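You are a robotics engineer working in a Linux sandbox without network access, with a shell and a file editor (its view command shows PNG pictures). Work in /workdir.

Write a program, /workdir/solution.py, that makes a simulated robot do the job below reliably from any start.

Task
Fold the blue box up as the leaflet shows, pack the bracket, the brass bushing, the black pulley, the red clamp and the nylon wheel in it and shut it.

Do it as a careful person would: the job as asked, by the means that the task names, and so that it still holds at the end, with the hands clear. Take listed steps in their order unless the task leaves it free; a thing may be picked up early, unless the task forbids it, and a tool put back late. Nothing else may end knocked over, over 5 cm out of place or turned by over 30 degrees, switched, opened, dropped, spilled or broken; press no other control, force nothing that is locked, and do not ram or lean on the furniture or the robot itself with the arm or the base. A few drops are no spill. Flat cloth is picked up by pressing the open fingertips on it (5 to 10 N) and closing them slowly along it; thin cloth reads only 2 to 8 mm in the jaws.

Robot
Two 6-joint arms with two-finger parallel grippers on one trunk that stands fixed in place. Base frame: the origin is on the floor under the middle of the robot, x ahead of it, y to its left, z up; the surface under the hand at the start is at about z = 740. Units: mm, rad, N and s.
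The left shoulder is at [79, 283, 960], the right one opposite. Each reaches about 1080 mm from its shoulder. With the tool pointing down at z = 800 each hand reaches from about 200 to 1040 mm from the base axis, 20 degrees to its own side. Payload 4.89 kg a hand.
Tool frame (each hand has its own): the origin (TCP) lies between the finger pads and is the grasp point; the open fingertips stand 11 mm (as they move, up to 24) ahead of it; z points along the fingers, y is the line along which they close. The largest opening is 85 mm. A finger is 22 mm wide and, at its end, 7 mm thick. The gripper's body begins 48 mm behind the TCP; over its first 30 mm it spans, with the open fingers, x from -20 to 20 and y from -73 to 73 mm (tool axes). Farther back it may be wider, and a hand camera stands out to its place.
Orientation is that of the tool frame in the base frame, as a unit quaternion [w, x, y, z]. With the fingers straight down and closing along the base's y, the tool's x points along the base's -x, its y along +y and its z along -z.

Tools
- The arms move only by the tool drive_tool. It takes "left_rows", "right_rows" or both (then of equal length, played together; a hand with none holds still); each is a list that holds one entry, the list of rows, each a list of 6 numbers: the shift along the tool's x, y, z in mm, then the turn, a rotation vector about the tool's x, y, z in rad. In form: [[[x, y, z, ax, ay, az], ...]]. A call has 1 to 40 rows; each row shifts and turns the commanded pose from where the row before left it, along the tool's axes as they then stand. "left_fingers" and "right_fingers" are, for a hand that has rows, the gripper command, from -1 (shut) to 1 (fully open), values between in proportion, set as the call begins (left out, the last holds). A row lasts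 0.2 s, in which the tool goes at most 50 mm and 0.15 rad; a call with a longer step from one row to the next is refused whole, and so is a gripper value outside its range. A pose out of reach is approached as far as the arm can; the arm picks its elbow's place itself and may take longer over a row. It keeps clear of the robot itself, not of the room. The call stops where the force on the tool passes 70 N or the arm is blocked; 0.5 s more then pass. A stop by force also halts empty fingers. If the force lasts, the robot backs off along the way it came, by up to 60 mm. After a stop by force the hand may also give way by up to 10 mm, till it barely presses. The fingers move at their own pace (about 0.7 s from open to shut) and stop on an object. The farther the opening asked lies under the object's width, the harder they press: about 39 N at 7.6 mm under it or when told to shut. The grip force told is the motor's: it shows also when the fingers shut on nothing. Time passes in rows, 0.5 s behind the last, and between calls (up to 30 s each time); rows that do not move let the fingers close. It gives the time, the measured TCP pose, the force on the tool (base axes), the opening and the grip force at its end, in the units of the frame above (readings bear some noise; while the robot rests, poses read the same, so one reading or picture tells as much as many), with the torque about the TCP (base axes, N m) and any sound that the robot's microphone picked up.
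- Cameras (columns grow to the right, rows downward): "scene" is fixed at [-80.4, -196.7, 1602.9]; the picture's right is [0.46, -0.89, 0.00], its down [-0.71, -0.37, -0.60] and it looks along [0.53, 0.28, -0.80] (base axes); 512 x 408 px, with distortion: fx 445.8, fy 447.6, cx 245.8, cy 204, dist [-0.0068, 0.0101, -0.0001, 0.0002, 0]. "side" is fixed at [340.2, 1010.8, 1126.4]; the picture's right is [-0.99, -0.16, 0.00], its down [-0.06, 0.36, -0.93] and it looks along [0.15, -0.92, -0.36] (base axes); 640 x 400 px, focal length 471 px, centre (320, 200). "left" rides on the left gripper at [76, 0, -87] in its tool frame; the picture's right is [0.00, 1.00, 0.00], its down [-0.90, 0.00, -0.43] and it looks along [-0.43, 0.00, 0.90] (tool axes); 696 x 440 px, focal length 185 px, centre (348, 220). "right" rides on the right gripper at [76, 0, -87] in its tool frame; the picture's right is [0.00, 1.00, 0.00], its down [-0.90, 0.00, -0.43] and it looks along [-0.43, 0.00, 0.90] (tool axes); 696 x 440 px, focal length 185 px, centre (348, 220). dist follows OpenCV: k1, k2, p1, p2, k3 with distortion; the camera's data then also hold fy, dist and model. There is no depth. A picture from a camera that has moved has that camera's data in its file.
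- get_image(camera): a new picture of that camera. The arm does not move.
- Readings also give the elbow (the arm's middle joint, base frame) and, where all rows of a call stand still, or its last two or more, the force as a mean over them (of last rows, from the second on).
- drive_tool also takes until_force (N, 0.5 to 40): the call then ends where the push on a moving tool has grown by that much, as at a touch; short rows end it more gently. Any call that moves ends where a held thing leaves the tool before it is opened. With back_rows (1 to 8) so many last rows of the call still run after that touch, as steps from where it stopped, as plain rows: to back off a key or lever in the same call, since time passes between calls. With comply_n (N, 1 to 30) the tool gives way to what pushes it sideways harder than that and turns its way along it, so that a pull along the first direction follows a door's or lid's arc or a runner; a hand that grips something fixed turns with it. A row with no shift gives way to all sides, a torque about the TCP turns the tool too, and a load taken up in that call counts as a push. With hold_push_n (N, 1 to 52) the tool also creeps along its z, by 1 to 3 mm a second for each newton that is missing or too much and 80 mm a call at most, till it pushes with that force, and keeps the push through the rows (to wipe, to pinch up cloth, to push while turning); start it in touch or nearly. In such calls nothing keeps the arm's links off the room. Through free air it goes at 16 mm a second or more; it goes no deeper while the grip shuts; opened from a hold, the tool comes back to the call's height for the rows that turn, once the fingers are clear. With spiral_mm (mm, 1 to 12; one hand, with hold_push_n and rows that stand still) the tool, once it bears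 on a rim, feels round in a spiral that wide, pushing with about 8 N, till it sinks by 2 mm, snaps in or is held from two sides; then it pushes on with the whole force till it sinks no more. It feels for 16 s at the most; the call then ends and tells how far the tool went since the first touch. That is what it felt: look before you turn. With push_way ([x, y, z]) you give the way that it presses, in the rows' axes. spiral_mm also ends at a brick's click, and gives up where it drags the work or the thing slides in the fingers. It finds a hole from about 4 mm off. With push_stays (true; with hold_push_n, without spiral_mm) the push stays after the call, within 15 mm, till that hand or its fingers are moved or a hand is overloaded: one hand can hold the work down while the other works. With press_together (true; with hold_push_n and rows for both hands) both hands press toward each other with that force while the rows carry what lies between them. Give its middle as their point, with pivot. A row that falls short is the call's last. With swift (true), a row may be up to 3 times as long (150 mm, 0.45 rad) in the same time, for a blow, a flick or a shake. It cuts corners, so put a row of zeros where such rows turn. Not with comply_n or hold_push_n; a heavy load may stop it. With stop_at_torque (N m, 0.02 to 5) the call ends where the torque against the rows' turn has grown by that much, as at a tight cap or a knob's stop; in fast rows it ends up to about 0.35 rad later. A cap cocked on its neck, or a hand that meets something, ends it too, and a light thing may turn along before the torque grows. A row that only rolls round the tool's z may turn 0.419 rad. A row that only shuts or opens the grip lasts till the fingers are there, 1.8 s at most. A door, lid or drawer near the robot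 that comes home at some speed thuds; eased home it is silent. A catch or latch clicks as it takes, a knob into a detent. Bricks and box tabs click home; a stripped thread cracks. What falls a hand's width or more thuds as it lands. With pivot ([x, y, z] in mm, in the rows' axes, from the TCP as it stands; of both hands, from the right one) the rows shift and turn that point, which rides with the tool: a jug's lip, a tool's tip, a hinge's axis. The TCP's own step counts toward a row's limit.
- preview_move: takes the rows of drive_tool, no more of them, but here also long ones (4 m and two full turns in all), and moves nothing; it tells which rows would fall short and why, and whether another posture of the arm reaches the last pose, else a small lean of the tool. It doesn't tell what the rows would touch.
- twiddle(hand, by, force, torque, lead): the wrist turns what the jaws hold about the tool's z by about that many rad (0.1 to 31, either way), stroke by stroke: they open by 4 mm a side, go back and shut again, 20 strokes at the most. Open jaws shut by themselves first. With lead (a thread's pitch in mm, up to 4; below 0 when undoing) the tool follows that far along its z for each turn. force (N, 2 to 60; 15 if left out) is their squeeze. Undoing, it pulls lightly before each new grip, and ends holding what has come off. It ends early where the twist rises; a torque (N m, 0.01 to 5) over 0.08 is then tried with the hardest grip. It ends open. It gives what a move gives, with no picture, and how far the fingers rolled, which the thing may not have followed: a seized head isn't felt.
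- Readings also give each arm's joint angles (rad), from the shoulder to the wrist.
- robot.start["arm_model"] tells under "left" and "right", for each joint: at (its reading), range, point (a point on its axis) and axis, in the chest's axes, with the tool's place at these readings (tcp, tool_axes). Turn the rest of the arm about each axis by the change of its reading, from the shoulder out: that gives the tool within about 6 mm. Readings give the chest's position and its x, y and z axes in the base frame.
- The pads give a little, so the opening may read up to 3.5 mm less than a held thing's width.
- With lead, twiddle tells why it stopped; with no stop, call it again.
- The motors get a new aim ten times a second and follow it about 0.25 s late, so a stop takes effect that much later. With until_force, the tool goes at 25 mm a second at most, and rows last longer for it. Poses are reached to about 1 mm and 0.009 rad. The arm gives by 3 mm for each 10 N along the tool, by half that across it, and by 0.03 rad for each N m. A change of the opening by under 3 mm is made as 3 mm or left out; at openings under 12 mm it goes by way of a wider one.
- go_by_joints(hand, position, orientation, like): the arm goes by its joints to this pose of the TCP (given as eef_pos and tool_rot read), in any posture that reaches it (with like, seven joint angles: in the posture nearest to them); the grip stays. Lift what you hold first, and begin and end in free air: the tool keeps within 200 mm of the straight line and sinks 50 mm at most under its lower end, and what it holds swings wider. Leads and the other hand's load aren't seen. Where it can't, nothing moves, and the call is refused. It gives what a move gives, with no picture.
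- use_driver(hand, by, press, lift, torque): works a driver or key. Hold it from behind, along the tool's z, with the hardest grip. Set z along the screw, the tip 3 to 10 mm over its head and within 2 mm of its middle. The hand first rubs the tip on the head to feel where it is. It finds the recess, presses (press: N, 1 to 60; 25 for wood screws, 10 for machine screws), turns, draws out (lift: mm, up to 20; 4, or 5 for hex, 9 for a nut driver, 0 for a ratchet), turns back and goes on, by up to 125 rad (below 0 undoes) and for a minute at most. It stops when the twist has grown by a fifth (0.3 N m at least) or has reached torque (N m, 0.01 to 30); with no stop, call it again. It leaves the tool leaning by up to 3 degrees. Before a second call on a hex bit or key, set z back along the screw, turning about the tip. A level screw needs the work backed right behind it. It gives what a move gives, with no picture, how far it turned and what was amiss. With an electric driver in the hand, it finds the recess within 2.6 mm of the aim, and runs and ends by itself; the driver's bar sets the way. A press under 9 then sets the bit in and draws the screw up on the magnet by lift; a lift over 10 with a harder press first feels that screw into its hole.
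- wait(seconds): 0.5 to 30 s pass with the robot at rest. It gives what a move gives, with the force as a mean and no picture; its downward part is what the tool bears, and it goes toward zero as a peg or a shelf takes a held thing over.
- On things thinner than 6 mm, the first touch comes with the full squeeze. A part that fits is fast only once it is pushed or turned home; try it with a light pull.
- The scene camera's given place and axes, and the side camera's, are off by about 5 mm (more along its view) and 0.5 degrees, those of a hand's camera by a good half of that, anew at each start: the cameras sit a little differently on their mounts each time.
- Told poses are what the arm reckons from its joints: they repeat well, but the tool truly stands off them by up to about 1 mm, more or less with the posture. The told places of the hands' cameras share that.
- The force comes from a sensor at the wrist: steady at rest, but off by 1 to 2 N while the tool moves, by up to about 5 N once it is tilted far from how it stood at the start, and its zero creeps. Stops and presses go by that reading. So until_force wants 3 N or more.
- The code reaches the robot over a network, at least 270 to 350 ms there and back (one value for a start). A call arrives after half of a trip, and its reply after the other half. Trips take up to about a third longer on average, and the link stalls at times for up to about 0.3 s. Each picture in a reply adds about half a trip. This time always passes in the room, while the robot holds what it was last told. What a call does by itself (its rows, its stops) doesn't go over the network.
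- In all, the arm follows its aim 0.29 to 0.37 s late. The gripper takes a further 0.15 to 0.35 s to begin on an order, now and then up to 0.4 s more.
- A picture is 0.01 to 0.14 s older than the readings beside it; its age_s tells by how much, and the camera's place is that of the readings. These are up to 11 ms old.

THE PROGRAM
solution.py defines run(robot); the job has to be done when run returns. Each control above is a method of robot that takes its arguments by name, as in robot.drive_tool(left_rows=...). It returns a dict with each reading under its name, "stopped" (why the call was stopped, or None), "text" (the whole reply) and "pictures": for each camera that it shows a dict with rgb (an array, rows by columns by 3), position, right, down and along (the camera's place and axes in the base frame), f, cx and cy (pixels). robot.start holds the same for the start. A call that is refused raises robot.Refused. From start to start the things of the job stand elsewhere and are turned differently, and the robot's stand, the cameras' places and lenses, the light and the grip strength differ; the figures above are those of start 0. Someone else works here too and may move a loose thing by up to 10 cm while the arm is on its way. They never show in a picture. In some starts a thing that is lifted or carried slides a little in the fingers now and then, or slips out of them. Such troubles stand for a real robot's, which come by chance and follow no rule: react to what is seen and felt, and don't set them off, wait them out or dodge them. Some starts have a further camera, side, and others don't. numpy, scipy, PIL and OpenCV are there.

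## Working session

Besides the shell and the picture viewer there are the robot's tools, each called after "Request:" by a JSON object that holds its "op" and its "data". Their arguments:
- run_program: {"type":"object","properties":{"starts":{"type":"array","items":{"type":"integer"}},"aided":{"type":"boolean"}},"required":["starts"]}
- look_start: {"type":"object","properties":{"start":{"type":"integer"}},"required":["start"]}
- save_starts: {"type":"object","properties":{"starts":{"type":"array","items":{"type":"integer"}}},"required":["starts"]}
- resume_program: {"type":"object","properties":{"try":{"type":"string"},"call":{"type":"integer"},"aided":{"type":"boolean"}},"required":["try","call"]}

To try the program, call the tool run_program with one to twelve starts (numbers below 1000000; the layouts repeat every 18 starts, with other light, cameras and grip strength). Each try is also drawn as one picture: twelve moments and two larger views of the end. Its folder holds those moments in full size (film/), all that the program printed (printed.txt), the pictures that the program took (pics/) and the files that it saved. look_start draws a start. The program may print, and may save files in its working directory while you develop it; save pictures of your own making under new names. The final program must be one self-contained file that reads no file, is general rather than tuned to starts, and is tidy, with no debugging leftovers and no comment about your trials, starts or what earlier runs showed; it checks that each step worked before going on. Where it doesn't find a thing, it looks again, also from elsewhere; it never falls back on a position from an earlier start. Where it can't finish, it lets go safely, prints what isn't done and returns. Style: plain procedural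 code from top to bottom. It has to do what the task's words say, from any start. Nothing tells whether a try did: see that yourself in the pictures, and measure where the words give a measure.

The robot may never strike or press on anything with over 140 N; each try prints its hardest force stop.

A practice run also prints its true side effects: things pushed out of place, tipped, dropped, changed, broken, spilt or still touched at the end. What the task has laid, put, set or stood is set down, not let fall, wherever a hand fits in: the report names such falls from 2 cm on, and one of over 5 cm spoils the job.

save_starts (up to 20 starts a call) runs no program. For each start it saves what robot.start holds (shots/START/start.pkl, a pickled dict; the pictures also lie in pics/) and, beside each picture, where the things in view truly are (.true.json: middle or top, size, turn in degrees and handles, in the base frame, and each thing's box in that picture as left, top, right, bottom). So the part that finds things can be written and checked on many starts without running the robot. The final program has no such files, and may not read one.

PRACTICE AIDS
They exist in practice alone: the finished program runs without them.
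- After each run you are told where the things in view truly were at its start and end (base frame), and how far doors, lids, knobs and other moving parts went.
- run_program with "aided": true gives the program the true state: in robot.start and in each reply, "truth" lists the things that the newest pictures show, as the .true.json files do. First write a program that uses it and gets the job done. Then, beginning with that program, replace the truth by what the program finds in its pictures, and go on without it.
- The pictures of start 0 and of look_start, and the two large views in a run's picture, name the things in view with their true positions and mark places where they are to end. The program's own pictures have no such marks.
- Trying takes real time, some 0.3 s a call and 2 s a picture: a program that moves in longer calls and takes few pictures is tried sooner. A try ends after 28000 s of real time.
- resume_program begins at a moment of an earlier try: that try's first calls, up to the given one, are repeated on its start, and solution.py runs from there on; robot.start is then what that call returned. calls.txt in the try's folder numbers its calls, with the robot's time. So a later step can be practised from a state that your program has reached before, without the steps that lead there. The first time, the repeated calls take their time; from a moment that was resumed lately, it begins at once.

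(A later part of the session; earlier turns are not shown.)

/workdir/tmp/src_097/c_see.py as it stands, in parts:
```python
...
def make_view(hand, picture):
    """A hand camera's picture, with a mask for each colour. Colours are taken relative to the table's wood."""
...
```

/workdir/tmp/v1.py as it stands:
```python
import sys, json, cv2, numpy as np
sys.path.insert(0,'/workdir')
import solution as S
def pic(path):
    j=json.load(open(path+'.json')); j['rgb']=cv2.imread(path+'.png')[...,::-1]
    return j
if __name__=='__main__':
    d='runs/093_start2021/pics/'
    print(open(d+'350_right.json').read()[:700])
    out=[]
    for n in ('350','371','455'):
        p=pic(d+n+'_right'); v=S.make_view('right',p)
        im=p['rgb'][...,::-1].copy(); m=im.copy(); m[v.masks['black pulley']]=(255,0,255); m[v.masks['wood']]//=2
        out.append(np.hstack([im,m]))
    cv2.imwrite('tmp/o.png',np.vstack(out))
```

Request:
{"op": "run_program", "data": {"starts": [2034,2035,2036,2037,2038,2039,2040,2041,2042]}}

```text
start 2034: the program ran to its end; ended at 1083 s after 409 calls; force stops 0; side effects: none; picture: runs/097_start2034/film.png
truly, at the start (base frame, mm): blue box middle [477.0, 211.0, 741.0], turned -1.0 degrees; bracket middle [321.0, -49.0, 749.0], turned -91.0 degrees; blue box inside top [477.0, 213.0, 743.0], turned -1.0 degrees; brass bushing middle [260.0, 42.0, 750.0], turned 122.0 degrees; black pulley middle [518.0, -90.0, 749.0], turned -85.0 degrees; red clamp middle [452.0, -150.0, 749.0], turned 9.0 degrees; nylon wheel middle [359.0, -265.0, 750.0], turned -138.0 degrees; box leaflet middle [752.0, 205.0, 873.0], turned -107.0 degrees; blue box right back ear middle [595.0, 320.0, 741.0], turned to 0.0 degrees (shut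 90.0, open 0.0); blue box right lid wing middle [588.0, 430.0, 741.0], turned to 0.0 degrees (shut 90.0, open 0.0); blue box right side middle [593.0, 209.0, 741.0], turned to 0.0 degrees (shut 90.0, open 0.0); blue box back wall middle [479.0, 323.0, 741.0], turned to -0.0 degrees (shut 90.0, open 0.0); blue box lid middle [482.0, 429.0, 741.0], turned to 0.0 degrees (shut 90.0, open 0.0); blue box lid flap middle [484.0, 530.0, 741.0], turned to 0.0 degrees (shut 90.0, open 0.0); graduated collar middle [742.0, 624.0, 783.0], turned -90.0 degrees; bronze half nut middle [518.0, 628.0, 761.0], turned -90.0 degrees
truly, at the end (base frame, mm): blue box middle [429.0, -72.0, 741.0], turned 0.0 degrees; bracket middle [380.0, -41.0, 752.0], turned -180.0 degrees; blue box inside top [429.0, -70.0, 743.0], turned 0.0 degrees; brass bushing middle [431.0, -41.0, 753.0], turned 119.0 degrees; black pulley middle [477.0, -40.0, 752.0], turned -83.0 degrees; red clamp middle [393.0, -101.0, 752.0], turned 1.0 degrees; nylon wheel middle [465.0, -101.0, 753.0], turned -136.0 degrees; green work shirt middle [535.0, -544.0, 781.0], its own corners (two of the hem, then the upper outer ends) [[399.0, -500.0, 742.0], [535.0, -526.0, 741.0], [449.0, -621.0, 743.0], [465.0, -465.0, 741.0]], the middle of its top edge [674.0, -553.0, 749.0], 13% lying open; bronze half nut middle [518.0, 628.0, 761.0], turned -90.0 degrees; black thumb nut middle [470.0, 628.0, 754.0], turned -90.0 degrees; bronze half nut middle [518.0, 688.0, 761.0], turned -90.0 degrees; black thumb nut middle [470.0, 688.0, 754.0], turned -90.0 degrees; short lead screw middle [568.0, 718.0, 763.0], turned 180.0 degrees; wing lock screw middle [518.0, 748.0, 766.0], turned -90.0 degrees; long lead screw middle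 [614.0, 718.0, 763.0], turned 180.0 degrees; brass thumb nut middle [470.0, 748.0, 754.0], turned -90.0 degrees
truly, parts that move: blue box right back ear turns from 90 (shut) to 0 (open) degrees: 0 at the start, -50.2 to 160.9 on the way, 91.9 at the end; blue box right lid wing turns from 90 (shut) to 0 (open) degrees: 0 at the start, 0 to 161.5 on the way, 95.6 at the end; blue box right side turns from 90 (shut) to 0 (open) degrees: 0 at the start, 0 to 152.2 on the way, 91.2 at the end; blue box back wall turns from 90 (shut) to 0 (open) degrees: -0 at the start, -0 to 90.6 on the way, 87.6 at the end; blue box lid turns from 90 (shut) to 0 (open) degrees: 0 at the start, -1.8 to 92.6 on the way, 92.6 at the end; blue box lid flap turns from 90 (shut) to 0 (open) degrees: 0 at the start, -1.2 to 127.3 on the way, 87.1 at the end; blue box left lid wing turns from 90 (shut) to 0 (open) degrees: 0 at the start, 0 to 157.6 on the way, 93.2 at the end; blue box left back ear turns from 90 (shut) to 0 (open) degrees: 0 at the start, -46.4 to 162 on the way, 92 at the end
The box is folded, packed and shut.

start 2035: the program ran to its end; ended at 1027 s after 395 calls; force stops 0; side effects: none; picture: runs/097_start2035/film.png
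truly, at the start (base frame, mm): blue box middle [433.0, 171.0, 741.0], turned 1.0 degrees; bracket middle [318.0, -206.0, 749.0], turned 0.0 degrees; blue box inside top [433.0, 172.0, 743.0], turned 1.0 degrees; brass bushing middle [360.0, -72.0, 750.0], turned 18.0 degrees; black pulley middle [378.0, -138.0, 749.0], turned 129.0 degrees; red clamp middle [445.0, -87.0, 749.0], turned -112.0 degrees; nylon wheel middle [485.0, -194.0, 750.0], turned 177.0 degrees; box leaflet middle [723.0, 253.0, 873.0], turned -78.0 degrees; blue box right side middle [549.0, 173.0, 741.0], turned to 0.0 degrees (shut 90.0, open 0.0); blue box right front ear middle [551.0, 60.0, 741.0], turned to -0.0 degrees (shut 90.0, open 0.0); blue box right back ear middle [547.0, 283.0, 741.0], turned to 0.0 degrees (shut 90.0, open 0.0); green work shirt middle [535.0, -544.0, 781.0], its own corners (two of the hem, then the upper outer ends) [[399.0, -500.0, 742.0], [535.0, -526.0, 741.0], [449.0, -620.0, 743.0], [465.0, -465.0, 741.0]], the middle of its top edge [674.0, -553.0, 749.0], 13% lying open; blue box front wall middle [435.0, 59.0, 741.0], turned to -0.0 degrees (shut 90.0, open 0.0); blue box wall top middle [435.0, 32.0, 741.0], turned to -0.0 degrees (shut 90.0, open 0.0); blue box back wall middle [431.0, 282.0, 741.0], turned to -0.0 degrees (shut 90.0, open 0.0); blue box inner wall middle [436.0, 4.0, 741.0], turned to 0.0 degrees (shut 90.0, open 0.0)
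truly, at the end (base frame, mm): blue box middle [494.0, -22.0, 741.0], turned 16.0 degrees; bracket middle [440.0, -7.0, 752.0], turned 16.0 degrees; blue box inside top [494.0, -20.0, 743.0], turned 16.0 degrees; brass bushing middle [486.0, 9.0, 753.0], turned 19.0 degrees; black pulley middle [532.0, 22.0, 752.0], turned 126.0 degrees; red clamp middle [467.0, -61.0, 752.0], turned -163.0 degrees; nylon wheel middle [536.0, -40.0, 753.0], turned 174.0 degrees; green work shirt middle [535.0, -544.0, 781.0], its own corners (two of the hem, then the upper outer ends) [[399.0, -500.0, 742.0], [535.0, -526.0, 741.0], [449.0, -620.0, 743.0], [465.0, -465.0, 741.0]], the middle of its top edge [674.0, -553.0, 749.0], 13% lying open; bronze half nut middle [518.0, 628.0, 761.0], turned -90.0 degrees; black thumb nut middle [470.0, 628.0, 754.0], turned -90.0 degrees; bronze half nut middle [518.0, 688.0, 761.0], turned -90.0 degrees; black thumb nut middle [470.0, 688.0, 754.0], turned -90.0 degrees; short lead screw middle [568.0, 718.0, 763.0], turned 180.0 degrees; wing lock screw middle [518.0, 748.0, 766.0], turned -90.0 degrees; long lead screw middle [614.0, 718.0, 763.0], turned 180.0 degrees; brass thumb nut middle [470.0, 748.0, 754.0], turned -90.0 degrees
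truly, parts that move: blue box right side turns from 90 (shut) to 0 (open) degrees: 0 at the start, 0 to 149.4 on the way, 90.3 at the end; blue box right front ear turns from 90 (shut) to 0 (open) degrees: -0 at the start, -39.5 to 154.1 on the way, 89.6 at the end; blue box right back ear turns from 90 (shut) to 0 (open) degrees: 0 at the start, -39.4 to 161.8 on the way, 92.2 at the end; blue box front wall turns from 90 (shut) to 0 (open) degrees: -0 at the start, -0.1 to 90.9 on the way, 89.4 at the end; blue box wall top turns from 90 (shut) to 0 (open) degrees: -0 at the start, -0.4 to 98.3 on the way, 88.6 at the end; blue box back wall turns from 90 (shut) to 0 (open) degrees: -0 at the start, -0 to 90.6 on the way, 87.8 at the end; blue box inner wall turns from 90 (shut) to 0 (open) degrees: 0 at the start, 0 to 106.9 on the way, 90.6 at the end; blue box lid flap turns from 90 (shut) to 0 (open) degrees: 0 at the start, -1.4 to 125.2 on the way, 86.3 at the end
The box is folded, packed and shut.

start 2036: the program ran to its end; ended at 995 s after 367 calls; force stops 0; side effects: none; picture: runs/097_start2036/film.png
truly, at the start (base frame, mm): blue box middle [562.0, 257.0, 741.0], turned 16.0 degrees; bracket middle [367.0, -13.0, 749.0], turned -135.0 degrees; blue box inside top [562.0, 259.0, 743.0], turned 16.0 degrees; brass bushing middle [552.0, 17.0, 750.0], turned -160.0 degrees; black pulley middle [515.0, -70.0, 749.0], turned 67.0 degrees; red clamp middle [673.0, -111.0, 749.0], turned -5.0 degrees; nylon wheel middle [594.0, -85.0, 750.0], turned 49.0 degrees; blue box right back ear middle [643.0, 396.0, 741.0], turned to 0.0 degrees (shut 90.0, open 0.0); blue box back wall middle [531.0, 364.0, 741.0], turned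 to -0.0 degrees (shut 90.0, open 0.0); blue box right lid wing middle [603.0, 499.0, 741.0], turned to 0.0 degrees (shut 90.0, open 0.0); blue box right side middle [674.0, 290.0, 741.0], turned to 0.0 degrees (shut 90.0, open 0.0); blue box lid middle [502.0, 466.0, 741.0], turned to 0.0 degrees (shut 90.0, open 0.0); blue box left back ear middle [420.0, 331.0, 741.0], turned to 0.0 degrees (shut 90.0, open 0.0); blue box right front ear middle [705.0, 182.0, 741.0], turned to -0.0 degrees (shut 90.0, open 0.0); blue box inner wall middle [609.0, 97.0, 741.0], turned to -0.0 degrees (shut 90.0, open 0.0); blue box lid flap middle [474.0, 563.0, 741.0], turned to 0.0 degrees (shut 90.0, open 0.0)
truly, at the end (base frame, mm): blue box middle [574.0, 118.0, 741.0], turned 8.0 degrees; bracket middle [522.0, 144.0, 752.0], turned -171.0 degrees; blue box inside top [574.0, 119.0, 743.0], turned 8.0 degrees; brass bushing middle [571.0, 150.0, 753.0], turned -161.0 degrees; black pulley middle [620.0, 158.0, 752.0], turned 65.0 degrees; red clamp middle [542.0, 85.0, 752.0], turned 9.0 degrees; nylon wheel middle [614.0, 96.0, 753.0], turned 48.0 degrees; green work shirt middle [635.0, -494.0, 781.0], its own corners (two of the hem, then the upper outer ends) [[499.0, -450.0, 742.0], [635.0, -476.0, 741.0], [549.0, -571.0, 743.0], [565.0, -415.0, 741.0]], the middle of its top edge [774.0, -503.0, 749.0], 13% lying open; black thumb nut middle [570.0, 678.0, 754.0], turned -90.0 degrees; bronze half nut middle [618.0, 678.0, 761.0], turned -90.0 degrees; black thumb nut middle [570.0, 738.0, 754.0], turned -90.0 degrees; bronze half nut middle [618.0, 738.0, 761.0], turned -90.0 degrees; blue box back wall middle [562.0, 204.0, 766.0], turned to 87.8 degrees (shut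 90.0, open 0.0); blue box left back ear middle [499.0, 189.0, 766.0], turned to 92.6 degrees (shut 90.0, open 0.0); brass thumb nut middle [570.0, 798.0, 754.0], turned -90.0 degrees
truly, parts that move: blue box right back ear turns from 90 (shut) to 0 (open) degrees: 0 at the start, -43.2 to 158 on the way, 91 at the end; blue box back wall turns from 90 (shut) to 0 (open) degrees: -0 at the start, -0 to 90.6 on the way, 87.8 at the end; blue box right lid wing turns from 90 (shut) to 0 (open) degrees: 0 at the start, 0 to 160.7 on the way, 95.1 at the end; blue box right side turns from 90 (shut) to 0 (open) degrees: 0 at the start, 0 to 150.3 on the way, 90.2 at the end; blue box lid turns from 90 (shut) to 0 (open) degrees: 0 at the start, -1.1 to 93.2 on the way, 93.2 at the end; blue box left back ear turns from 90 (shut) to 0 (open) degrees: 0 at the start, -41.6 to 162.2 on the way, 92.6 at the end; blue box right front ear turns from 90 (shut) to 0 (open) degrees: -0 at the start, -43.2 to 153.7 on the way, 89.6 at the end; blue box inner wall turns from 90 (shut) to 0 (open) degrees: -0 at the start, -0 to 107.9 on the way, 89.5 at the end
The box is folded, packed and shut.

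start 2037: the program ran to its end; ended at 942 s after 341 calls; force stops 0; side effects: none; picture: runs/097_start2037/film.png
truly, at the start (base frame, mm): blue box middle [536.0, 132.0, 741.0], turned -12.0 degrees; bracket middle [490.0, -230.0, 749.0], turned -62.0 degrees; blue box inside top [536.0, 134.0, 743.0], turned -12.0 degrees; brass bushing middle [616.0, -291.0, 750.0], turned -84.0 degrees; black pulley middle [579.0, -208.0, 749.0], turned 100.0 degrees; red clamp middle [414.0, -160.0, 749.0], turned 107.0 degrees; nylon wheel middle [361.0, -27.0, 750.0], turned 13.0 degrees; box leaflet middle [800.0, 172.0, 873.0], turned -96.0 degrees; green work shirt middle [635.0, -594.0, 781.0], its own corners (two of the hem, then the upper outer ends) [[499.0, -550.0, 742.0], [635.0, -576.0, 741.0], [549.0, -671.0, 743.0], [565.0, -515.0, 741.0]], the middle of its top edge [774.0, -603.0, 749.0], 13% lying open; blue box right side middle [650.0, 108.0, 741.0], turned to 0.0 degrees (shut 90.0, open 0.0); blue box right back ear middle [672.0, 216.0, 741.0], turned to 0.0 degrees (shut 90.0, open 0.0); blue box back wall middle [559.0, 241.0, 741.0], turned to -0.0 degrees (shut 90.0, open 0.0); blue box front wall middle [513.0, 23.0, 741.0], turned to -0.0 degrees (shut 90.0, open 0.0); blue box right front ear middle [626.0, -2.0, 741.0], turned to -0.0 degrees (shut 90.0, open 0.0); blue box right lid wing middle [686.0, 326.0, 741.0], turned to 0.0 degrees (shut 90.0, open 0.0); blue box lid middle [581.0, 345.0, 741.0], turned to 0.0 degrees (shut 90.0, open 0.0)
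truly, at the end (base frame, mm): blue box middle [495.0, 128.0, 741.0], turned -9.0 degrees; bracket middle [453.0, 166.0, 752.0], turned -9.0 degrees; blue box inside top [495.0, 129.0, 743.0], turned -9.0 degrees; brass bushing middle [500.0, 159.0, 753.0], turned -76.0 degrees; black pulley middle [547.0, 152.0, 752.0], turned 99.0 degrees; red clamp middle [454.0, 104.0, 752.0], turned 171.0 degrees; nylon wheel middle [525.0, 93.0, 753.0], turned 13.0 degrees; black thumb nut middle [570.0, 578.0, 754.0], turned -90.0 degrees; green work shirt middle [635.0, -594.0, 781.0], its own corners (two of the hem, then the upper outer ends) [[499.0, -550.0, 742.0], [635.0, -576.0, 741.0], [549.0, -671.0, 743.0], [565.0, -515.0, 741.0]], the middle of its top edge [774.0, -603.0, 749.0], 13% lying open; bronze half nut middle [618.0, 578.0, 761.0], turned -90.0 degrees; black thumb nut middle [570.0, 638.0, 754.0], turned -90.0 degrees; bronze half nut middle [618.0, 638.0, 761.0], turned -90.0 degrees; brass thumb nut middle [570.0, 698.0, 754.0], turned -90.0 degrees; wing lock screw middle [618.0, 698.0, 766.0], turned -90.0 degrees; short lead screw middle [668.0, 668.0, 763.0], turned 180.0 degrees; blue box left back ear middle [445.0, 219.0, 765.0], turned to 93.0 degrees (shut 90.0, open 0.0)
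truly, parts that move: blue box right side turns from 90 (shut) to 0 (open) degrees: 0 at the start, 0 to 151.6 on the way, 91.2 at the end; blue box right back ear turns from 90 (shut) to 0 (open) degrees: 0 at the start, -47.9 to 162.4 on the way, 93 at the end; blue box back wall turns from 90 (shut) to 0 (open) degrees: -0 at the start, -0.1 to 90.6 on the way, 87.8 at the end; blue box front wall turns from 90 (shut) to 0 (open) degrees: -0 at the start, -0.1 to 90.9 on the way, 89.4 at the end; blue box right front ear turns from 90 (shut) to 0 (open) degrees: -0 at the start, -48 to 152.5 on the way, 89.6 at the end; blue box right lid wing turns from 90 (shut) to 0 (open) degrees: 0 at the start, 0 to 162.2 on the way, 96 at the end; blue box lid turns from 90 (shut) to 0 (open) degrees: 0 at the start, -1.2 to 93.7 on the way, 93.7 at the end; blue box left lid wing turns from 90 (shut) to 0 (open) degrees: 0 at the start, 0 to 158.7 on the way, 93.9 at the end
The box is folded, packed and shut.

start 2038: the program ran to its end; ended at 1147 s after 410 calls; force stops 0; side effects: none; picture: runs/097_start2038/film.png
truly, at the start (base frame, mm): blue box middle [655.0, 92.0, 741.0], turned 50.0 degrees; bracket middle [892.0, -226.0, 749.0], turned 87.0 degrees; blue box inside top [653.0, 93.0, 743.0], turned 50.0 degrees; brass bushing middle [759.0, -152.0, 750.0], turned -108.0 degrees; black pulley middle [968.0, 106.0, 749.0], turned -72.0 degrees; red clamp middle [828.0, -190.0, 749.0], turned 113.0 degrees; nylon wheel middle [850.0, -56.0, 750.0], turned 55.0 degrees; blue box right back ear middle [644.0, 252.0, 741.0], turned to 0.0 degrees (shut 90.0, open 0.0); blue box right side middle [729.0, 181.0, 741.0], turned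 to 0.0 degrees (shut 90.0, open 0.0); blue box back wall middle [569.0, 164.0, 741.0], turned to -0.0 degrees (shut 90.0, open 0.0); blue box left front ear middle [666.0, -69.0, 741.0], turned to -0.0 degrees (shut 90.0, open 0.0); blue box right lid wing middle [554.0, 315.0, 741.0], turned to 0.0 degrees (shut 90.0, open 0.0); blue box right front ear middle [815.0, 109.0, 741.0], turned to -0.0 degrees (shut 90.0, open 0.0); blue box lid middle [488.0, 232.0, 741.0], turned to 0.0 degrees (shut 90.0, open 0.0); blue box front wall middle [740.0, 21.0, 741.0], turned to -0.0 degrees (shut 90.0, open 0.0); blue box left side middle [580.0, 3.0, 741.0], turned to 0.0 degrees (shut 90.0, open 0.0)
truly, at the end (base frame, mm): blue box middle [690.0, 68.0, 741.0], turned 14.0 degrees; bracket middle [635.0, 89.0, 752.0], turned 14.0 degrees; blue box inside top [690.0, 70.0, 743.0], turned 14.0 degrees; brass bushing middle [686.0, 100.0, 753.0], turned -98.0 degrees; black pulley middle [731.0, 112.0, 752.0], turned -90.0 degrees; red clamp middle [664.0, 32.0, 752.0], turned -166.0 degrees; nylon wheel middle [731.0, 50.0, 753.0], turned 59.0 degrees; bronze half nut middle [453.0, 492.0, 761.0], turned -45.0 degrees; bronze half nut middle [410.0, 535.0, 761.0], turned -45.0 degrees; black thumb nut middle [419.0, 458.0, 754.0], turned -45.0 degrees; short lead screw middle [425.0, 591.0, 763.0], turned -135.0 degrees; black thumb nut middle [376.0, 501.0, 754.0], turned -45.0 degrees; long lead screw middle [457.0, 624.0, 763.0], turned -135.0 degrees; wing lock screw middle [368.0, 577.0, 766.0], turned -45.0 degrees; brass thumb nut middle [334.0, 543.0, 754.0], turned -45.0 degrees; slide parts board middle [454.0, 621.0, 766.0], turned -45.0 degrees
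truly, parts that move: blue box right back ear turns from 90 (shut) to 0 (open) degrees: 0 at the start, -48.8 to 159 on the way, 90.6 at the end; blue box right side turns from 90 (shut) to 0 (open) degrees: 0 at the start, 0 to 151.9 on the way, 90.4 at the end; blue box back wall turns from 90 (shut) to 0 (open) degrees: -0 at the start, -0.1 to 90.5 on the way, 87.6 at the end; blue box left front ear turns from 90 (shut) to 0 (open) degrees: -0 at the start, -38.3 to 152.5 on the way, 89.6 at the end; blue box right lid wing turns from 90 (shut) to 0 (open) degrees: 0 at the start, 0 to 163.5 on the way, 96.8 at the end; blue box right front ear turns from 90 (shut) to 0 (open) degrees: -0 at the start, -48.9 to 154.3 on the way, 89.6 at the end; blue box lid turns from 90 (shut) to 0 (open) degrees: 0 at the start, -1 to 93.7 on the way, 93.7 at the end; blue box front wall turns from 90 (shut) to 0 (open) degrees: -0 at the start, -0.1 to 90.9 on the way, 89.4 at the end
While folding the left wing: stopped in row 2 (left hand): the held thing left the tool; the commanded pose is now the measured one
The box is folded, packed and shut.

start 2039: the program ran to its end; ended at 1082 s after 394 calls; force stops 0; side effects: none; picture: runs/097_start2039/film.png
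truly, at the start (base frame, mm): blue box middle [419.0, 66.0, 741.0], turned -21.0 degrees; bracket middle [596.0, -117.0, 749.0], turned -3.0 degrees; blue box inside top [420.0, 68.0, 743.0], turned -21.0 degrees; brass bushing middle [340.0, -178.0, 750.0], turned 9.0 degrees; black pulley middle [590.0, -31.0, 749.0], turned 64.0 degrees; red clamp middle [502.0, -207.0, 749.0], turned 112.0 degrees; nylon wheel middle [509.0, -341.0, 750.0], turned 2.0 degrees; box leaflet middle [790.0, 138.0, 873.0], turned -100.0 degrees; blue box right lid wing middle [598.0, 234.0, 741.0], turned to 0.0 degrees (shut 90.0, open 0.0); blue box right back ear middle [567.0, 128.0, 741.0], turned to 0.0 degrees (shut 90.0, open 0.0); blue box right side middle [528.0, 24.0, 741.0], turned to 0.0 degrees (shut 90.0, open 0.0); blue box lid middle [498.0, 269.0, 741.0], turned to 0.0 degrees (shut 90.0, open 0.0); blue box back wall middle [459.0, 170.0, 741.0], turned to -0.0 degrees (shut 90.0, open 0.0); blue box lid flap middle [534.0, 364.0, 741.0], turned to 0.0 degrees (shut 90.0, open 0.0); blue box right front ear middle [487.0, -81.0, 741.0], turned to -0.0 degrees (shut 90.0, open 0.0); blue box left lid wing middle [400.0, 310.0, 741.0], turned to 0.0 degrees (shut 90.0, open 0.0)
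truly, at the end (base frame, mm): blue box middle [428.0, 74.0, 741.0], turned -27.0 degrees; bracket middle [400.0, 123.0, 752.0], turned -27.0 degrees; blue box inside top [429.0, 75.0, 743.0], turned -27.0 degrees; brass bushing middle [444.0, 101.0, 753.0], turned 12.0 degrees; black pulley middle [655.0, -168.0, 749.0], turned 63.0 degrees; red clamp middle [502.0, -207.0, 749.0], turned 112.0 degrees; nylon wheel middle [509.0, -341.0, 750.0], turned 2.0 degrees; blue box lid flap middle [548.0, 308.0, 874.0], turned to 66.1 degrees (shut 90.0, open 0.0); black thumb nut middle [520.0, 528.0, 754.0], turned -90.0 degrees; bronze half nut middle [568.0, 528.0, 761.0], turned -90.0 degrees; blue box left lid wing middle [438.0, 282.0, 829.0], turned to 94.1 degrees (shut 90.0, open 0.0); black thumb nut middle [520.0, 588.0, 754.0], turned -90.0 degrees; bronze half nut middle [568.0, 588.0, 761.0], turned -90.0 degrees; green work shirt middle [585.0, -644.0, 781.0], its own corners (two of the hem, then the upper outer ends) [[449.0, -600.0, 742.0], [585.0, -626.0, 741.0], [499.0, -721.0, 743.0], [515.0, -565.0, 741.0]], the middle of its top edge [724.0, -653.0, 749.0], 13% lying open; wing lock screw middle [568.0, 648.0, 766.0], turned -90.0 degrees; brass thumb nut middle [520.0, 648.0, 754.0], turned -90.0 degrees
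truly, parts that move: blue box right lid wing turns from 90 (shut) to 0 (open) degrees: 0 at the start, 0 to 160.9 on the way, 95.3 at the end; blue box right back ear turns from 90 (shut) to 0 (open) degrees: 0 at the start, -43.7 to 158.5 on the way, 90.5 at the end; blue box right side turns from 90 (shut) to 0 (open) degrees: 0 at the start, 0 to 150.5 on the way, 91.1 at the end; blue box lid turns from 90 (shut) to 0 (open) degrees: 0 at the start, -1.6 to 8.5 on the way, -1.1 at the end; blue box back wall turns from 90 (shut) to 0 (open) degrees: -0 at the start, -0 to 37.3 on the way, 33.1 at the end; blue box lid flap turns from 90 (shut) to 0 (open) degrees: 0 at the start, -1.3 to 127.2 on the way, 66.1 at the end; blue box right front ear turns from 90 (shut) to 0 (open) degrees: -0 at the start, -43.7 to 153.9 on the way, 89.6 at the end; blue box left lid wing turns from 90 (shut) to 0 (open) degrees: 0 at the start, 0 to 159 on the way, 94.1 at the end
While packing the brass bushing: the brass bushing is not seen in the box
While packing the brass bushing: something lies in the way of the fingers
While packing the brass bushing: something lies in the way of the fingers
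While packing the brass bushing: something lies in the way of the fingers
While packing the brass bushing: something lies in the way of the fingers
While packing the brass bushing: something lies in the way of the fingers
Not done: packing the brass bushing, packing the black pulley, packing the red clamp, packing the nylon wheel, shutting the lid

start 2040: the program ran to its end; ended at 1058 s after 391 calls; force stops 0; side effects: none; picture: runs/097_start2040/film.png
truly, at the start (base frame, mm): blue box middle [592.0, 297.0, 741.0], turned -29.0 degrees; bracket middle [428.0, 19.0, 749.0], turned -138.0 degrees; blue box inside top [593.0, 299.0, 743.0], turned -29.0 degrees; brass bushing middle [506.0, 100.0, 750.0], turned 101.0 degrees; black pulley middle [530.0, -81.0, 749.0], turned -20.0 degrees; red clamp middle [652.0, -77.0, 749.0], turned 10.0 degrees; nylon wheel middle [731.0, 44.0, 750.0], turned -142.0 degrees; blue box back wall middle [646.0, 395.0, 741.0], turned to -0.0 degrees (shut 90.0, open 0.0); blue box left side middle [491.0, 354.0, 741.0], turned to 0.0 degrees (shut 90.0, open 0.0); blue box front wall middle [538.0, 200.0, 741.0], turned to -0.0 degrees (shut 90.0, open 0.0); blue box left back ear middle [545.0, 451.0, 741.0], turned to 0.0 degrees (shut 90.0, open 0.0); blue box right side middle [693.0, 241.0, 741.0], turned to 0.0 degrees (shut 90.0, open 0.0); blue box wall top middle [524.0, 176.0, 741.0], turned to -0.0 degrees (shut 90.0, open 0.0); blue box right back ear middle [747.0, 338.0, 741.0], turned to 0.0 degrees (shut 90.0, open 0.0); blue box left front ear middle [436.0, 256.0, 741.0], turned to -0.0 degrees (shut 90.0, open 0.0); blue box inner wall middle [511.0, 152.0, 741.0], turned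 to -0.0 degrees (shut 90.0, open 0.0)
truly, at the end (base frame, mm): blue box middle [529.0, 128.0, 741.0], turned -26.0 degrees; bracket middle [501.0, 178.0, 752.0], turned 154.0 degrees; blue box inside top [530.0, 130.0, 743.0], turned -26.0 degrees; brass bushing middle [545.0, 157.0, 753.0], turned 105.0 degrees; black pulley middle [587.0, 135.0, 752.0], turned -16.0 degrees; red clamp middle [484.0, 120.0, 752.0], turned -26.0 degrees; nylon wheel middle [549.0, 88.0, 753.0], turned -138.0 degrees; green work shirt middle [685.0, -444.0, 781.0], its own corners (two of the hem, then the upper outer ends) [[549.0, -400.0, 742.0], [685.0, -426.0, 741.0], [599.0, -521.0, 743.0], [615.0, -365.0, 741.0]], the middle of its top edge [824.0, -453.0, 749.0], 13% lying open; blue box left back ear middle [508.0, 230.0, 766.0], turned to 92.1 degrees (shut 90.0, open 0.0); black thumb nut middle [620.0, 728.0, 754.0], turned -90.0 degrees; bronze half nut middle [668.0, 728.0, 761.0], turned -90.0 degrees; blue box back wall middle [568.0, 207.0, 766.0], turned to 87.8 degrees (shut 90.0, open 0.0)
truly, parts that move: blue box back wall turns from 90 (shut) to 0 (open) degrees: -0 at the start, -0 to 90.6 on the way, 87.8 at the end; blue box left side turns from 90 (shut) to 0 (open) degrees: 0 at the start, 0 to 150.8 on the way, 90.4 at the end; blue box front wall turns from 90 (shut) to 0 (open) degrees: -0 at the start, -0 to 90.9 on the way, 89.4 at the end; blue box left back ear turns from 90 (shut) to 0 (open) degrees: 0 at the start, -45.3 to 161.6 on the way, 92.1 at the end; blue box right side turns from 90 (shut) to 0 (open) degrees: 0 at the start, 0 to 146.8 on the way, 90.1 at the end; blue box wall top turns from 90 (shut) to 0 (open) degrees: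 -0 at the start, -0.1 to 98.5 on the way, 89.2 at the end; blue box right back ear turns from 90 (shut) to 0 (open) degrees: 0 at the start, -28.1 to 158.9 on the way, 91 at the end; blue box left front ear turns from 90 (shut) to 0 (open) degrees: -0 at the start, -45.3 to 150.9 on the way, 89.6 at the end
The box is folded, packed and shut.

start 2041: the program ran to its end; ended at 1038 s after 370 calls; force stops 0; side effects: none; picture: runs/097_start2041/film.png
truly, at the start (base frame, mm): blue box middle [488.0, 173.0, 741.0], turned 0.0 degrees; bracket middle [604.0, -251.0, 749.0], turned -141.0 degrees; blue box inside top [488.0, 175.0, 743.0], turned 0.0 degrees; brass bushing middle [520.0, -115.0, 750.0], turned -24.0 degrees; black pulley middle [683.0, 27.0, 749.0], turned -100.0 degrees; red clamp middle [420.0, -113.0, 749.0], turned -100.0 degrees; nylon wheel middle [623.0, -101.0, 750.0], turned -8.0 degrees; blue box right back ear middle [604.0, 284.0, 741.0], turned to 0.0 degrees (shut 90.0, open 0.0); box leaflet middle [837.0, 302.0, 873.0], turned -86.0 degrees; blue box right lid wing middle [594.0, 394.0, 741.0], turned to 0.0 degrees (shut 90.0, open 0.0); blue box right side middle [604.0, 173.0, 741.0], turned to 0.0 degrees (shut 90.0, open 0.0); blue box back wall middle [488.0, 285.0, 741.0], turned to -0.0 degrees (shut 90.0, open 0.0); blue box lid middle [488.0, 391.0, 741.0], turned to 0.0 degrees (shut 90.0, open 0.0); green work shirt middle [685.0, -544.0, 781.0], its own corners (two of the hem, then the upper outer ends) [[549.0, -500.0, 742.0], [685.0, -526.0, 741.0], [599.0, -621.0, 743.0], [615.0, -465.0, 741.0]], the middle of its top edge [824.0, -553.0, 749.0], 13% lying open; blue box right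 front ear middle [603.0, 61.0, 741.0], turned to -0.0 degrees (shut 90.0, open 0.0); blue box lid flap middle [489.0, 492.0, 741.0], turned to 0.0 degrees (shut 90.0, open 0.0)
truly, at the end (base frame, mm): blue box middle [540.0, 144.0, 741.0], turned 1.0 degrees; bracket middle [494.0, 175.0, 752.0], turned -179.0 degrees; blue box inside top [540.0, 145.0, 743.0], turned 1.0 degrees; brass bushing middle [543.0, 175.0, 753.0], turned -22.0 degrees; black pulley middle [589.0, 177.0, 752.0], turned -102.0 degrees; red clamp middle [506.0, 113.0, 752.0], turned -179.0 degrees; nylon wheel middle [576.0, 115.0, 753.0], turned -8.0 degrees; green work shirt middle [685.0, -544.0, 781.0], its own corners (two of the hem, then the upper outer ends) [[549.0, -500.0, 742.0], [685.0, -526.0, 741.0], [599.0, -621.0, 743.0], [615.0, -465.0, 741.0]], the middle of its top edge [824.0, -553.0, 749.0], 13% lying open; black thumb nut middle [620.0, 628.0, 754.0], turned -90.0 degrees; bronze half nut middle [668.0, 628.0, 761.0], turned -90.0 degrees; black thumb nut middle [620.0, 688.0, 754.0], turned -90.0 degrees; bronze half nut middle [668.0, 688.0, 761.0], turned -90.0 degrees; blue box left back ear middle [475.0, 225.0, 766.0], turned to 91.6 degrees (shut 90.0, open 0.0); blue box back wall middle [539.0, 231.0, 766.0], turned to 87.7 degrees (shut 90.0, open 0.0); brass thumb nut middle [620.0, 748.0, 754.0], turned -90.0 degrees; blue box right back ear middle [603.0, 227.0, 766.0], turned to 91.5 degrees (shut 90.0, open 0.0)
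truly, parts that move: blue box right back ear turns from 90 (shut) to 0 (open) degrees: 0 at the start, -43.2 to 159.8 on the way, 91.5 at the end; blue box right lid wing turns from 90 (shut) to 0 (open) degrees: 0 at the start, 0 to 160.3 on the way, 94.9 at the end; blue box right side turns from 90 (shut) to 0 (open) degrees: 0 at the start, 0 to 150.3 on the way, 89.7 at the end; blue box back wall turns from 90 (shut) to 0 (open) degrees: -0 at the start, -0 to 90.6 on the way, 87.7 at the end; blue box lid turns from 90 (shut) to 0 (open) degrees: 0 at the start, -1.2 to 93.6 on the way, 93.6 at the end; blue box right front ear turns from 90 (shut) to 0 (open) degrees: -0 at the start, -43.2 to 152.3 on the way, 89.6 at the end; blue box lid flap turns from 90 (shut) to 0 (open) degrees: 0 at the start, -1.3 to 126.2 on the way, 86.2 at the end; blue box left lid wing turns from 90 (shut) to 0 (open) degrees: 0 at the start, 0 to 156.9 on the way, 92.8 at the end
While locking the front wall: the inner wall is caught on an ear
The box is folded, packed and shut.

start 2042: the program ran to its end; ended at 1116 s after 398 calls; force stops 0; side effects: none; picture: runs/097_start2042/film.png
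truly, at the start (base frame, mm): blue box middle [404.0, 252.0, 741.0], turned 9.0 degrees; bracket middle [357.0, -180.0, 749.0], turned -155.0 degrees; blue box inside top [403.0, 254.0, 743.0], turned 9.0 degrees; brass bushing middle [584.0, -53.0, 750.0], turned -174.0 degrees; black pulley middle [505.0, -139.0, 749.0], turned 21.0 degrees; red clamp middle [497.0, -22.0, 749.0], turned -148.0 degrees; nylon wheel middle [389.0, -15.0, 750.0], turned -59.0 degrees; box leaflet middle [785.0, 228.0, 873.0], turned -76.0 degrees; blue box right side middle [518.0, 270.0, 741.0], turned to 0.0 degrees (shut 90.0, open 0.0); blue box right front ear middle [536.0, 159.0, 741.0], turned to -0.0 degrees (shut 90.0, open 0.0); blue box right back ear middle [501.0, 380.0, 741.0], turned to 0.0 degrees (shut 90.0, open 0.0); blue box front wall middle [421.0, 142.0, 741.0], turned to -0.0 degrees (shut 90.0, open 0.0); blue box wall top middle [425.0, 115.0, 741.0], turned to -0.0 degrees (shut 90.0, open 0.0); blue box back wall middle [386.0, 362.0, 741.0], turned to -0.0 degrees (shut 90.0, open 0.0); green work shirt middle [535.0, -444.0, 781.0], its own corners (two of the hem, then the upper outer ends) [[399.0, -400.0, 742.0], [535.0, -426.0, 741.0], [449.0, -521.0, 743.0], [465.0, -365.0, 741.0]], the middle of its top edge [674.0, -453.0, 749.0], 13% lying open; blue box inner wall middle [430.0, 88.0, 741.0], turned to -0.0 degrees (shut 90.0, open 0.0)
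truly, at the end (base frame, mm): blue box middle [542.0, 36.0, 741.0], turned 13.0 degrees; bracket middle [488.0, 58.0, 752.0], turned -167.0 degrees; blue box inside top [542.0, 38.0, 743.0], turned 13.0 degrees; brass bushing middle [539.0, 69.0, 753.0], turned -171.0 degrees; black pulley middle [585.0, 79.0, 752.0], turned 26.0 degrees; red clamp middle [516.0, 1.0, 752.0], turned -167.0 degrees; nylon wheel middle [585.0, 17.0, 753.0], turned -58.0 degrees; green work shirt middle [535.0, -444.0, 781.0], its own corners (two of the hem, then the upper outer ends) [[399.0, -400.0, 742.0], [535.0, -426.0, 741.0], [449.0, -521.0, 743.0], [465.0, -365.0, 741.0]], the middle of its top edge [674.0, -453.0, 749.0], 13% lying open; bronze half nut middle [518.0, 728.0, 761.0], turned -90.0 degrees; black thumb nut middle [470.0, 728.0, 754.0], turned -90.0 degrees; bronze half nut middle [518.0, 788.0, 761.0], turned -90.0 degrees
truly, parts that move: blue box right side turns from 90 (shut) to 0 (open) degrees: 0 at the start, 0 to 151 on the way, 91.1 at the end; blue box right front ear turns from 90 (shut) to 0 (open) degrees: -0 at the start, -45.6 to 155.2 on the way, 89.6 at the end; blue box right back ear turns from 90 (shut) to 0 (open) degrees: 0 at the start, -45.6 to 160.3 on the way, 91.5 at the end; blue box front wall turns from 90 (shut) to 0 (open) degrees: -0 at the start, -0.1 to 91 on the way, 89.4 at the end; blue box wall top turns from 90 (shut) to 0 (open) degrees: -0 at the start, -0.2 to 98.8 on the way, 89.3 at the end; blue box back wall turns from 90 (shut) to 0 (open) degrees: -0 at the start, -0 to 90.6 on the way, 87.6 at the end; blue box inner wall turns from 90 (shut) to 0 (open) degrees: -0 at the start, -0 to 107.3 on the way, 89.9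 at the end; blue box right lid wing turns from 90 (shut) to 0 (open) degrees: 0 at the start, 0 to 159.5 on the way, 94.4 at the end
The box is folded, packed and shut.
```

```bash
cd /workdir && ls runs/097_start2039/pics/*.png | xargs -n1 basename | sed 's/.png//' | tail -52 | tr '\n' ' '; cat > tmp/v5.py <<'E'
import sys, glob; sys.path.insert(0,'tmp')
from v1 import *
d='runs/097_start2039/pics/'
out=[]
for n in sys.argv[1:]:
    p=pic(d+n); v=S.make_view('right',p)
    im=p['rgb'][...,::-1].copy(); m=im.copy(); m[v.masks['wood']]//=2; m[v.masks['brass bushing']]=(255,0,255)
    out.append(np.hstack([im,m]))
cv2.imwrite('tmp/o.png',cv2.resize(np.vstack(out),None,fx=0.85,fy=0.85))
E
```

```text
207_left 210_right 231_right 251_left 270_left 289_left 298_right 301_right 312_right 315_right 327_right 329_right 333_left 335_left 337_left 340_right 343_right 345_right 348_right 350_right 356_left 358_left 360_left 364_right 366_right 368_right 371_right 373_right 379_left 381_left 384_left 387_right 389_right 391_right 394_right 396_right 402_left 405_left 407_left 410_right 412_right 414_right 417_right 419_right 425_left 428_left 430_left 433_right 435_right 437_right 440_right 442_right 
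```

```bash
cd /workdir && ls && wc -l src/*.py && cat tmp/v5.py && cat tmp/v1.py | head -50
```

```text
build.sh
dev
log.txt
pics
runs
shots
solution.py
src
start0
tmp
   15 src/a_head.py
  132 src/b_model.py
  244 src/c_see.py
  150 src/d_move.py
  332 src/e_room.py
  429 src/f_fold.py
 1302 total
import sys, glob; sys.path.insert(0,'tmp')
from v1 import *
d='runs/097_start2039/pics/'
out=[]
for n in sys.argv[1:]:
    p=pic(d+n); v=S.make_view('right',p)
    im=p['rgb'][...,::-1].copy(); m=im.copy(); m[v.masks['wood']]//=2; m[v.masks['brass bushing']]=(255,0,255)
    out.append(np.hstack([im,m]))
cv2.imwrite('tmp/o.png',cv2.resize(np.vstack(out),None,fx=0.85,fy=0.85))
import sys, json, cv2, numpy as np
sys.path.insert(0,'/workdir')
import solution as S
def pic(path):
    j=json.load(open(path+'.json')); j['rgb']=cv2.imread(path+'.png')[...,::-1]
    return j
if __name__=='__main__':
    d='runs/093_start2021/pics/'
    print(open(d+'350_right.json').read()[:700])
    out=[]
    for n in ('350','371','455'):
        p=pic(d+n+'_right'); v=S.make_view('right',p)
        im=p['rgb'][...,::-1].copy(); m=im.copy(); m[v.masks['black pulley']]=(255,0,255); m[v.masks['wood']]//=2
        out.append(np.hstack([im,m]))
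    cv2.imwrite('tmp/o.png',np.vstack(out))
```

```bash
cd /workdir && cat src/a_head.py src/b_model.py
```

```text
"""Fold the blue box, pack the five parts in it and shut the lid."""
from types import SimpleNamespace

import cv2
import numpy as np
from scipy.ndimage import distance_transform_edt
from scipy.spatial.transform import Rotation

job = SimpleNamespace()


class Trouble(Exception):
    """A step did not go as it should."""


# ---------------------------------------------------------------- geometry
# Box frame: origin under the middle of the base, y towards the lid, z up. Lengths in mm, angles in degrees.
CARD = 2.8
TABLE_HEIGHT = 740.0  # roughly; it is then measured
UP = np.array([0.0, 0.0, 1.0])
FRONT_EDGE, BACK_EDGE = np.array([0, -88.0, 0]), np.array([0, 86.5, 0])


def turn(axis, degrees):
    return cv2.Rodrigues(np.radians(degrees) * np.array(axis, float))[0]


def rx(degrees):
    return turn((1, 0, 0), degrees)


def ry(degrees):
    return turn((0, 1, 0), degrees)


def rz(degrees):
    return turn((0, 0, 1), degrees)


def cos(degrees):
    return np.cos(np.radians(degrees))


def sin(degrees):
    return np.sin(np.radians(degrees))


def wrap(degrees, period=360):
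    return (degrees + period / 2) % period - period / 2


def blank_panels():
    """Each panel of the flat blank: parent, a point of its crease, the way it extends, its outline."""
    middle = {
        'base': (None, 0, 1, [(91.5, -86.5), (91.5, 86.5)]),
        'front wall': ('base', -86.5, -1, [(91.5, -135.5), (91.5, -86.5)]),
        'wall top': ('front wall', -135.5, -1, [(88.5, -142.5), (88.5, -135.5)]),
        'inner wall': ('wall top', -142.5, -1, [(33, -189.8), (34, -192.7), (66, -192.7), (67, -189.8), (86, -189.8),
                                               (88.5, -142.5)]),
        'back wall': ('base', 86.5, 1, [(91.5, 86.5), (91.5, 136)]),
        'lid': ('back wall', 136, 1, [(88, 136), (88, 299)]),
        'flap': ('lid', 299, 1, [(82.8, 299), (71, 341.5)]),
    }
    paired = {
        'side': ('base', (91.5, 0), (1, 0), [(91.5, -83.5), (140.8, -83.5), (140.8, 83.5), (91.5, 83.5)]),
        'front ear': ('side', (0, -83.5), (0, -1), [(95, -143.3), (128.6, -143.3), (139, -123), (139, -83.5),
                                                    (95, -83.5)]),
        'back ear': ('side', (0, 83.5), (0, 1), [(95, 83.5), (139, 83.5), (139, 121), (128.6, 140.2), (95, 140.2)]),
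        'wing': ('lid', (87.5, 0), (1, 0), [(87.5, 141.5), (100.6, 147.8), (111.2, 157.7), (121, 171.6),
                                            (128.5, 188), (128.5, 277.5), (87.5, 293.5)]),
    }
    panels = {}
    for name, (parent, y, way, half) in middle.items():
        panels[name] = (parent, (0, y), (0, way), np.array(half + [(-x, y) for x, y in half[::-1]], float))
    for side, sign in (('left ', -1), ('right ', 1)):
        for name, (parent, crease, way, outline) in paired.items():
            flip = np.array([sign, 1.0])
            panels[side + name] = (side + parent if parent == 'side' else parent, crease * flip, way * flip,
                                   (outline * flip)[::sign])
    return panels


PANELS = blank_panels()
# The back row of the box is packed first. The sides of a pale part mirror the table, so only its top shows.
PARTS = {
    'bracket': SimpleNamespace(length=52, width=36, height=19, round=False, pale=True, slot=(-48, 32)),
    'brass bushing': SimpleNamespace(length=32, width=22, height=20, round=True, pale=False, slot=(3, 32)),
    'black pulley': SimpleNamespace(length=44, width=44, height=18, round=True, pale=False, slot=(50, 32)),
    'red clamp': SimpleNamespace(length=42, width=26, height=18, round=False, pale=False, slot=(-35, -28)),
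    'nylon wheel': SimpleNamespace(length=36, width=36, height=20, round=True, pale=True, slot=(35, -28)),
}


def box_to_base(pose, points):
    """Points of the box frame in the robot's base frame, for a box at pose (x, y, z, yaw)."""
    return np.asarray(points, float) @ rz(pose[3]).T + pose[:3]


def base_to_box(pose, points):
    return (np.asarray(points, float) - pose[:3]) @ rz(pose[3])


def panel_faces(folds, eye):
    """The face of each panel that is turned to the eye, in the box frame, with the given creases folded.

    A negative angle of the back wall stands for the box rocked back: its lid on the table, its tray raised."""
    rock = rx(min(folds.get('back wall', 0), 0))
    folds = {**folds, 'back wall': abs(folds.get('back wall', 0))}
    placed, faces = {None: (rock, BACK_EDGE - rock @ BACK_EDGE)}, {}
    for name, (parent, crease, way, outline) in PANELS.items():
        axes, origin = placed[parent]
        hinge = np.array([*crease, CARD / 2])
        bend = turn((way[1], -way[0], 0), folds.get(name, 0))
        axes, origin = placed[name] = axes @ bend, origin + axes @ (hinge - bend @ hinge)
        inside = (eye - origin) @ axes[:, 2] > CARD / 2
        face = np.c_[outline, np.full(len(outline), CARD * inside)] @ axes.T + origin
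        faces[name] = face if inside else face[::-1]
    return faces


def part_solids(name, place, grown):
    """The corners of the convex pieces that show of a part at (x, y, yaw) on the table, widened by so much."""
    part = PARTS[name]
    length, width = part.length + grown, part.width + grown
    ring = np.array([(cos(angle), sin(angle)) for angle in range(0, 360, 20)]) / 2
    block = np.array([(1, 1), (-1, 1), (-1, -1), (1, -1)]) * [length, width] / 2
    pieces = [(ring * width if part.round else block, (part.height * part.pale, part.height))]
    if part.round and length > width:
        pieces.append((ring * length, (0, 5)))
    pose = np.array([place[0], place[1], job.pose[2], place[2]])
    return [box_to_base(pose, [(x, y, z) for x, y in outline for z in heights]) for outline, heights in pieces]


def climb(score, values, steps, rounds):
    """Pattern search for the highest score; the steps are halved from round to round."""
    values, best = np.array(values, float), score(values)
    moves = np.vstack([np.diag(steps), -np.diag(steps)])[np.tile(steps, 2) != 0]
    for _ in range(rounds):
        for _ in range(12):
            scores = [score(values + move) for move in moves]
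            if max(scores) <= best:
                break
            values, best = values + moves[np.argmax(scores)], max(scores)
        moves = moves / 2
    return values, best
```

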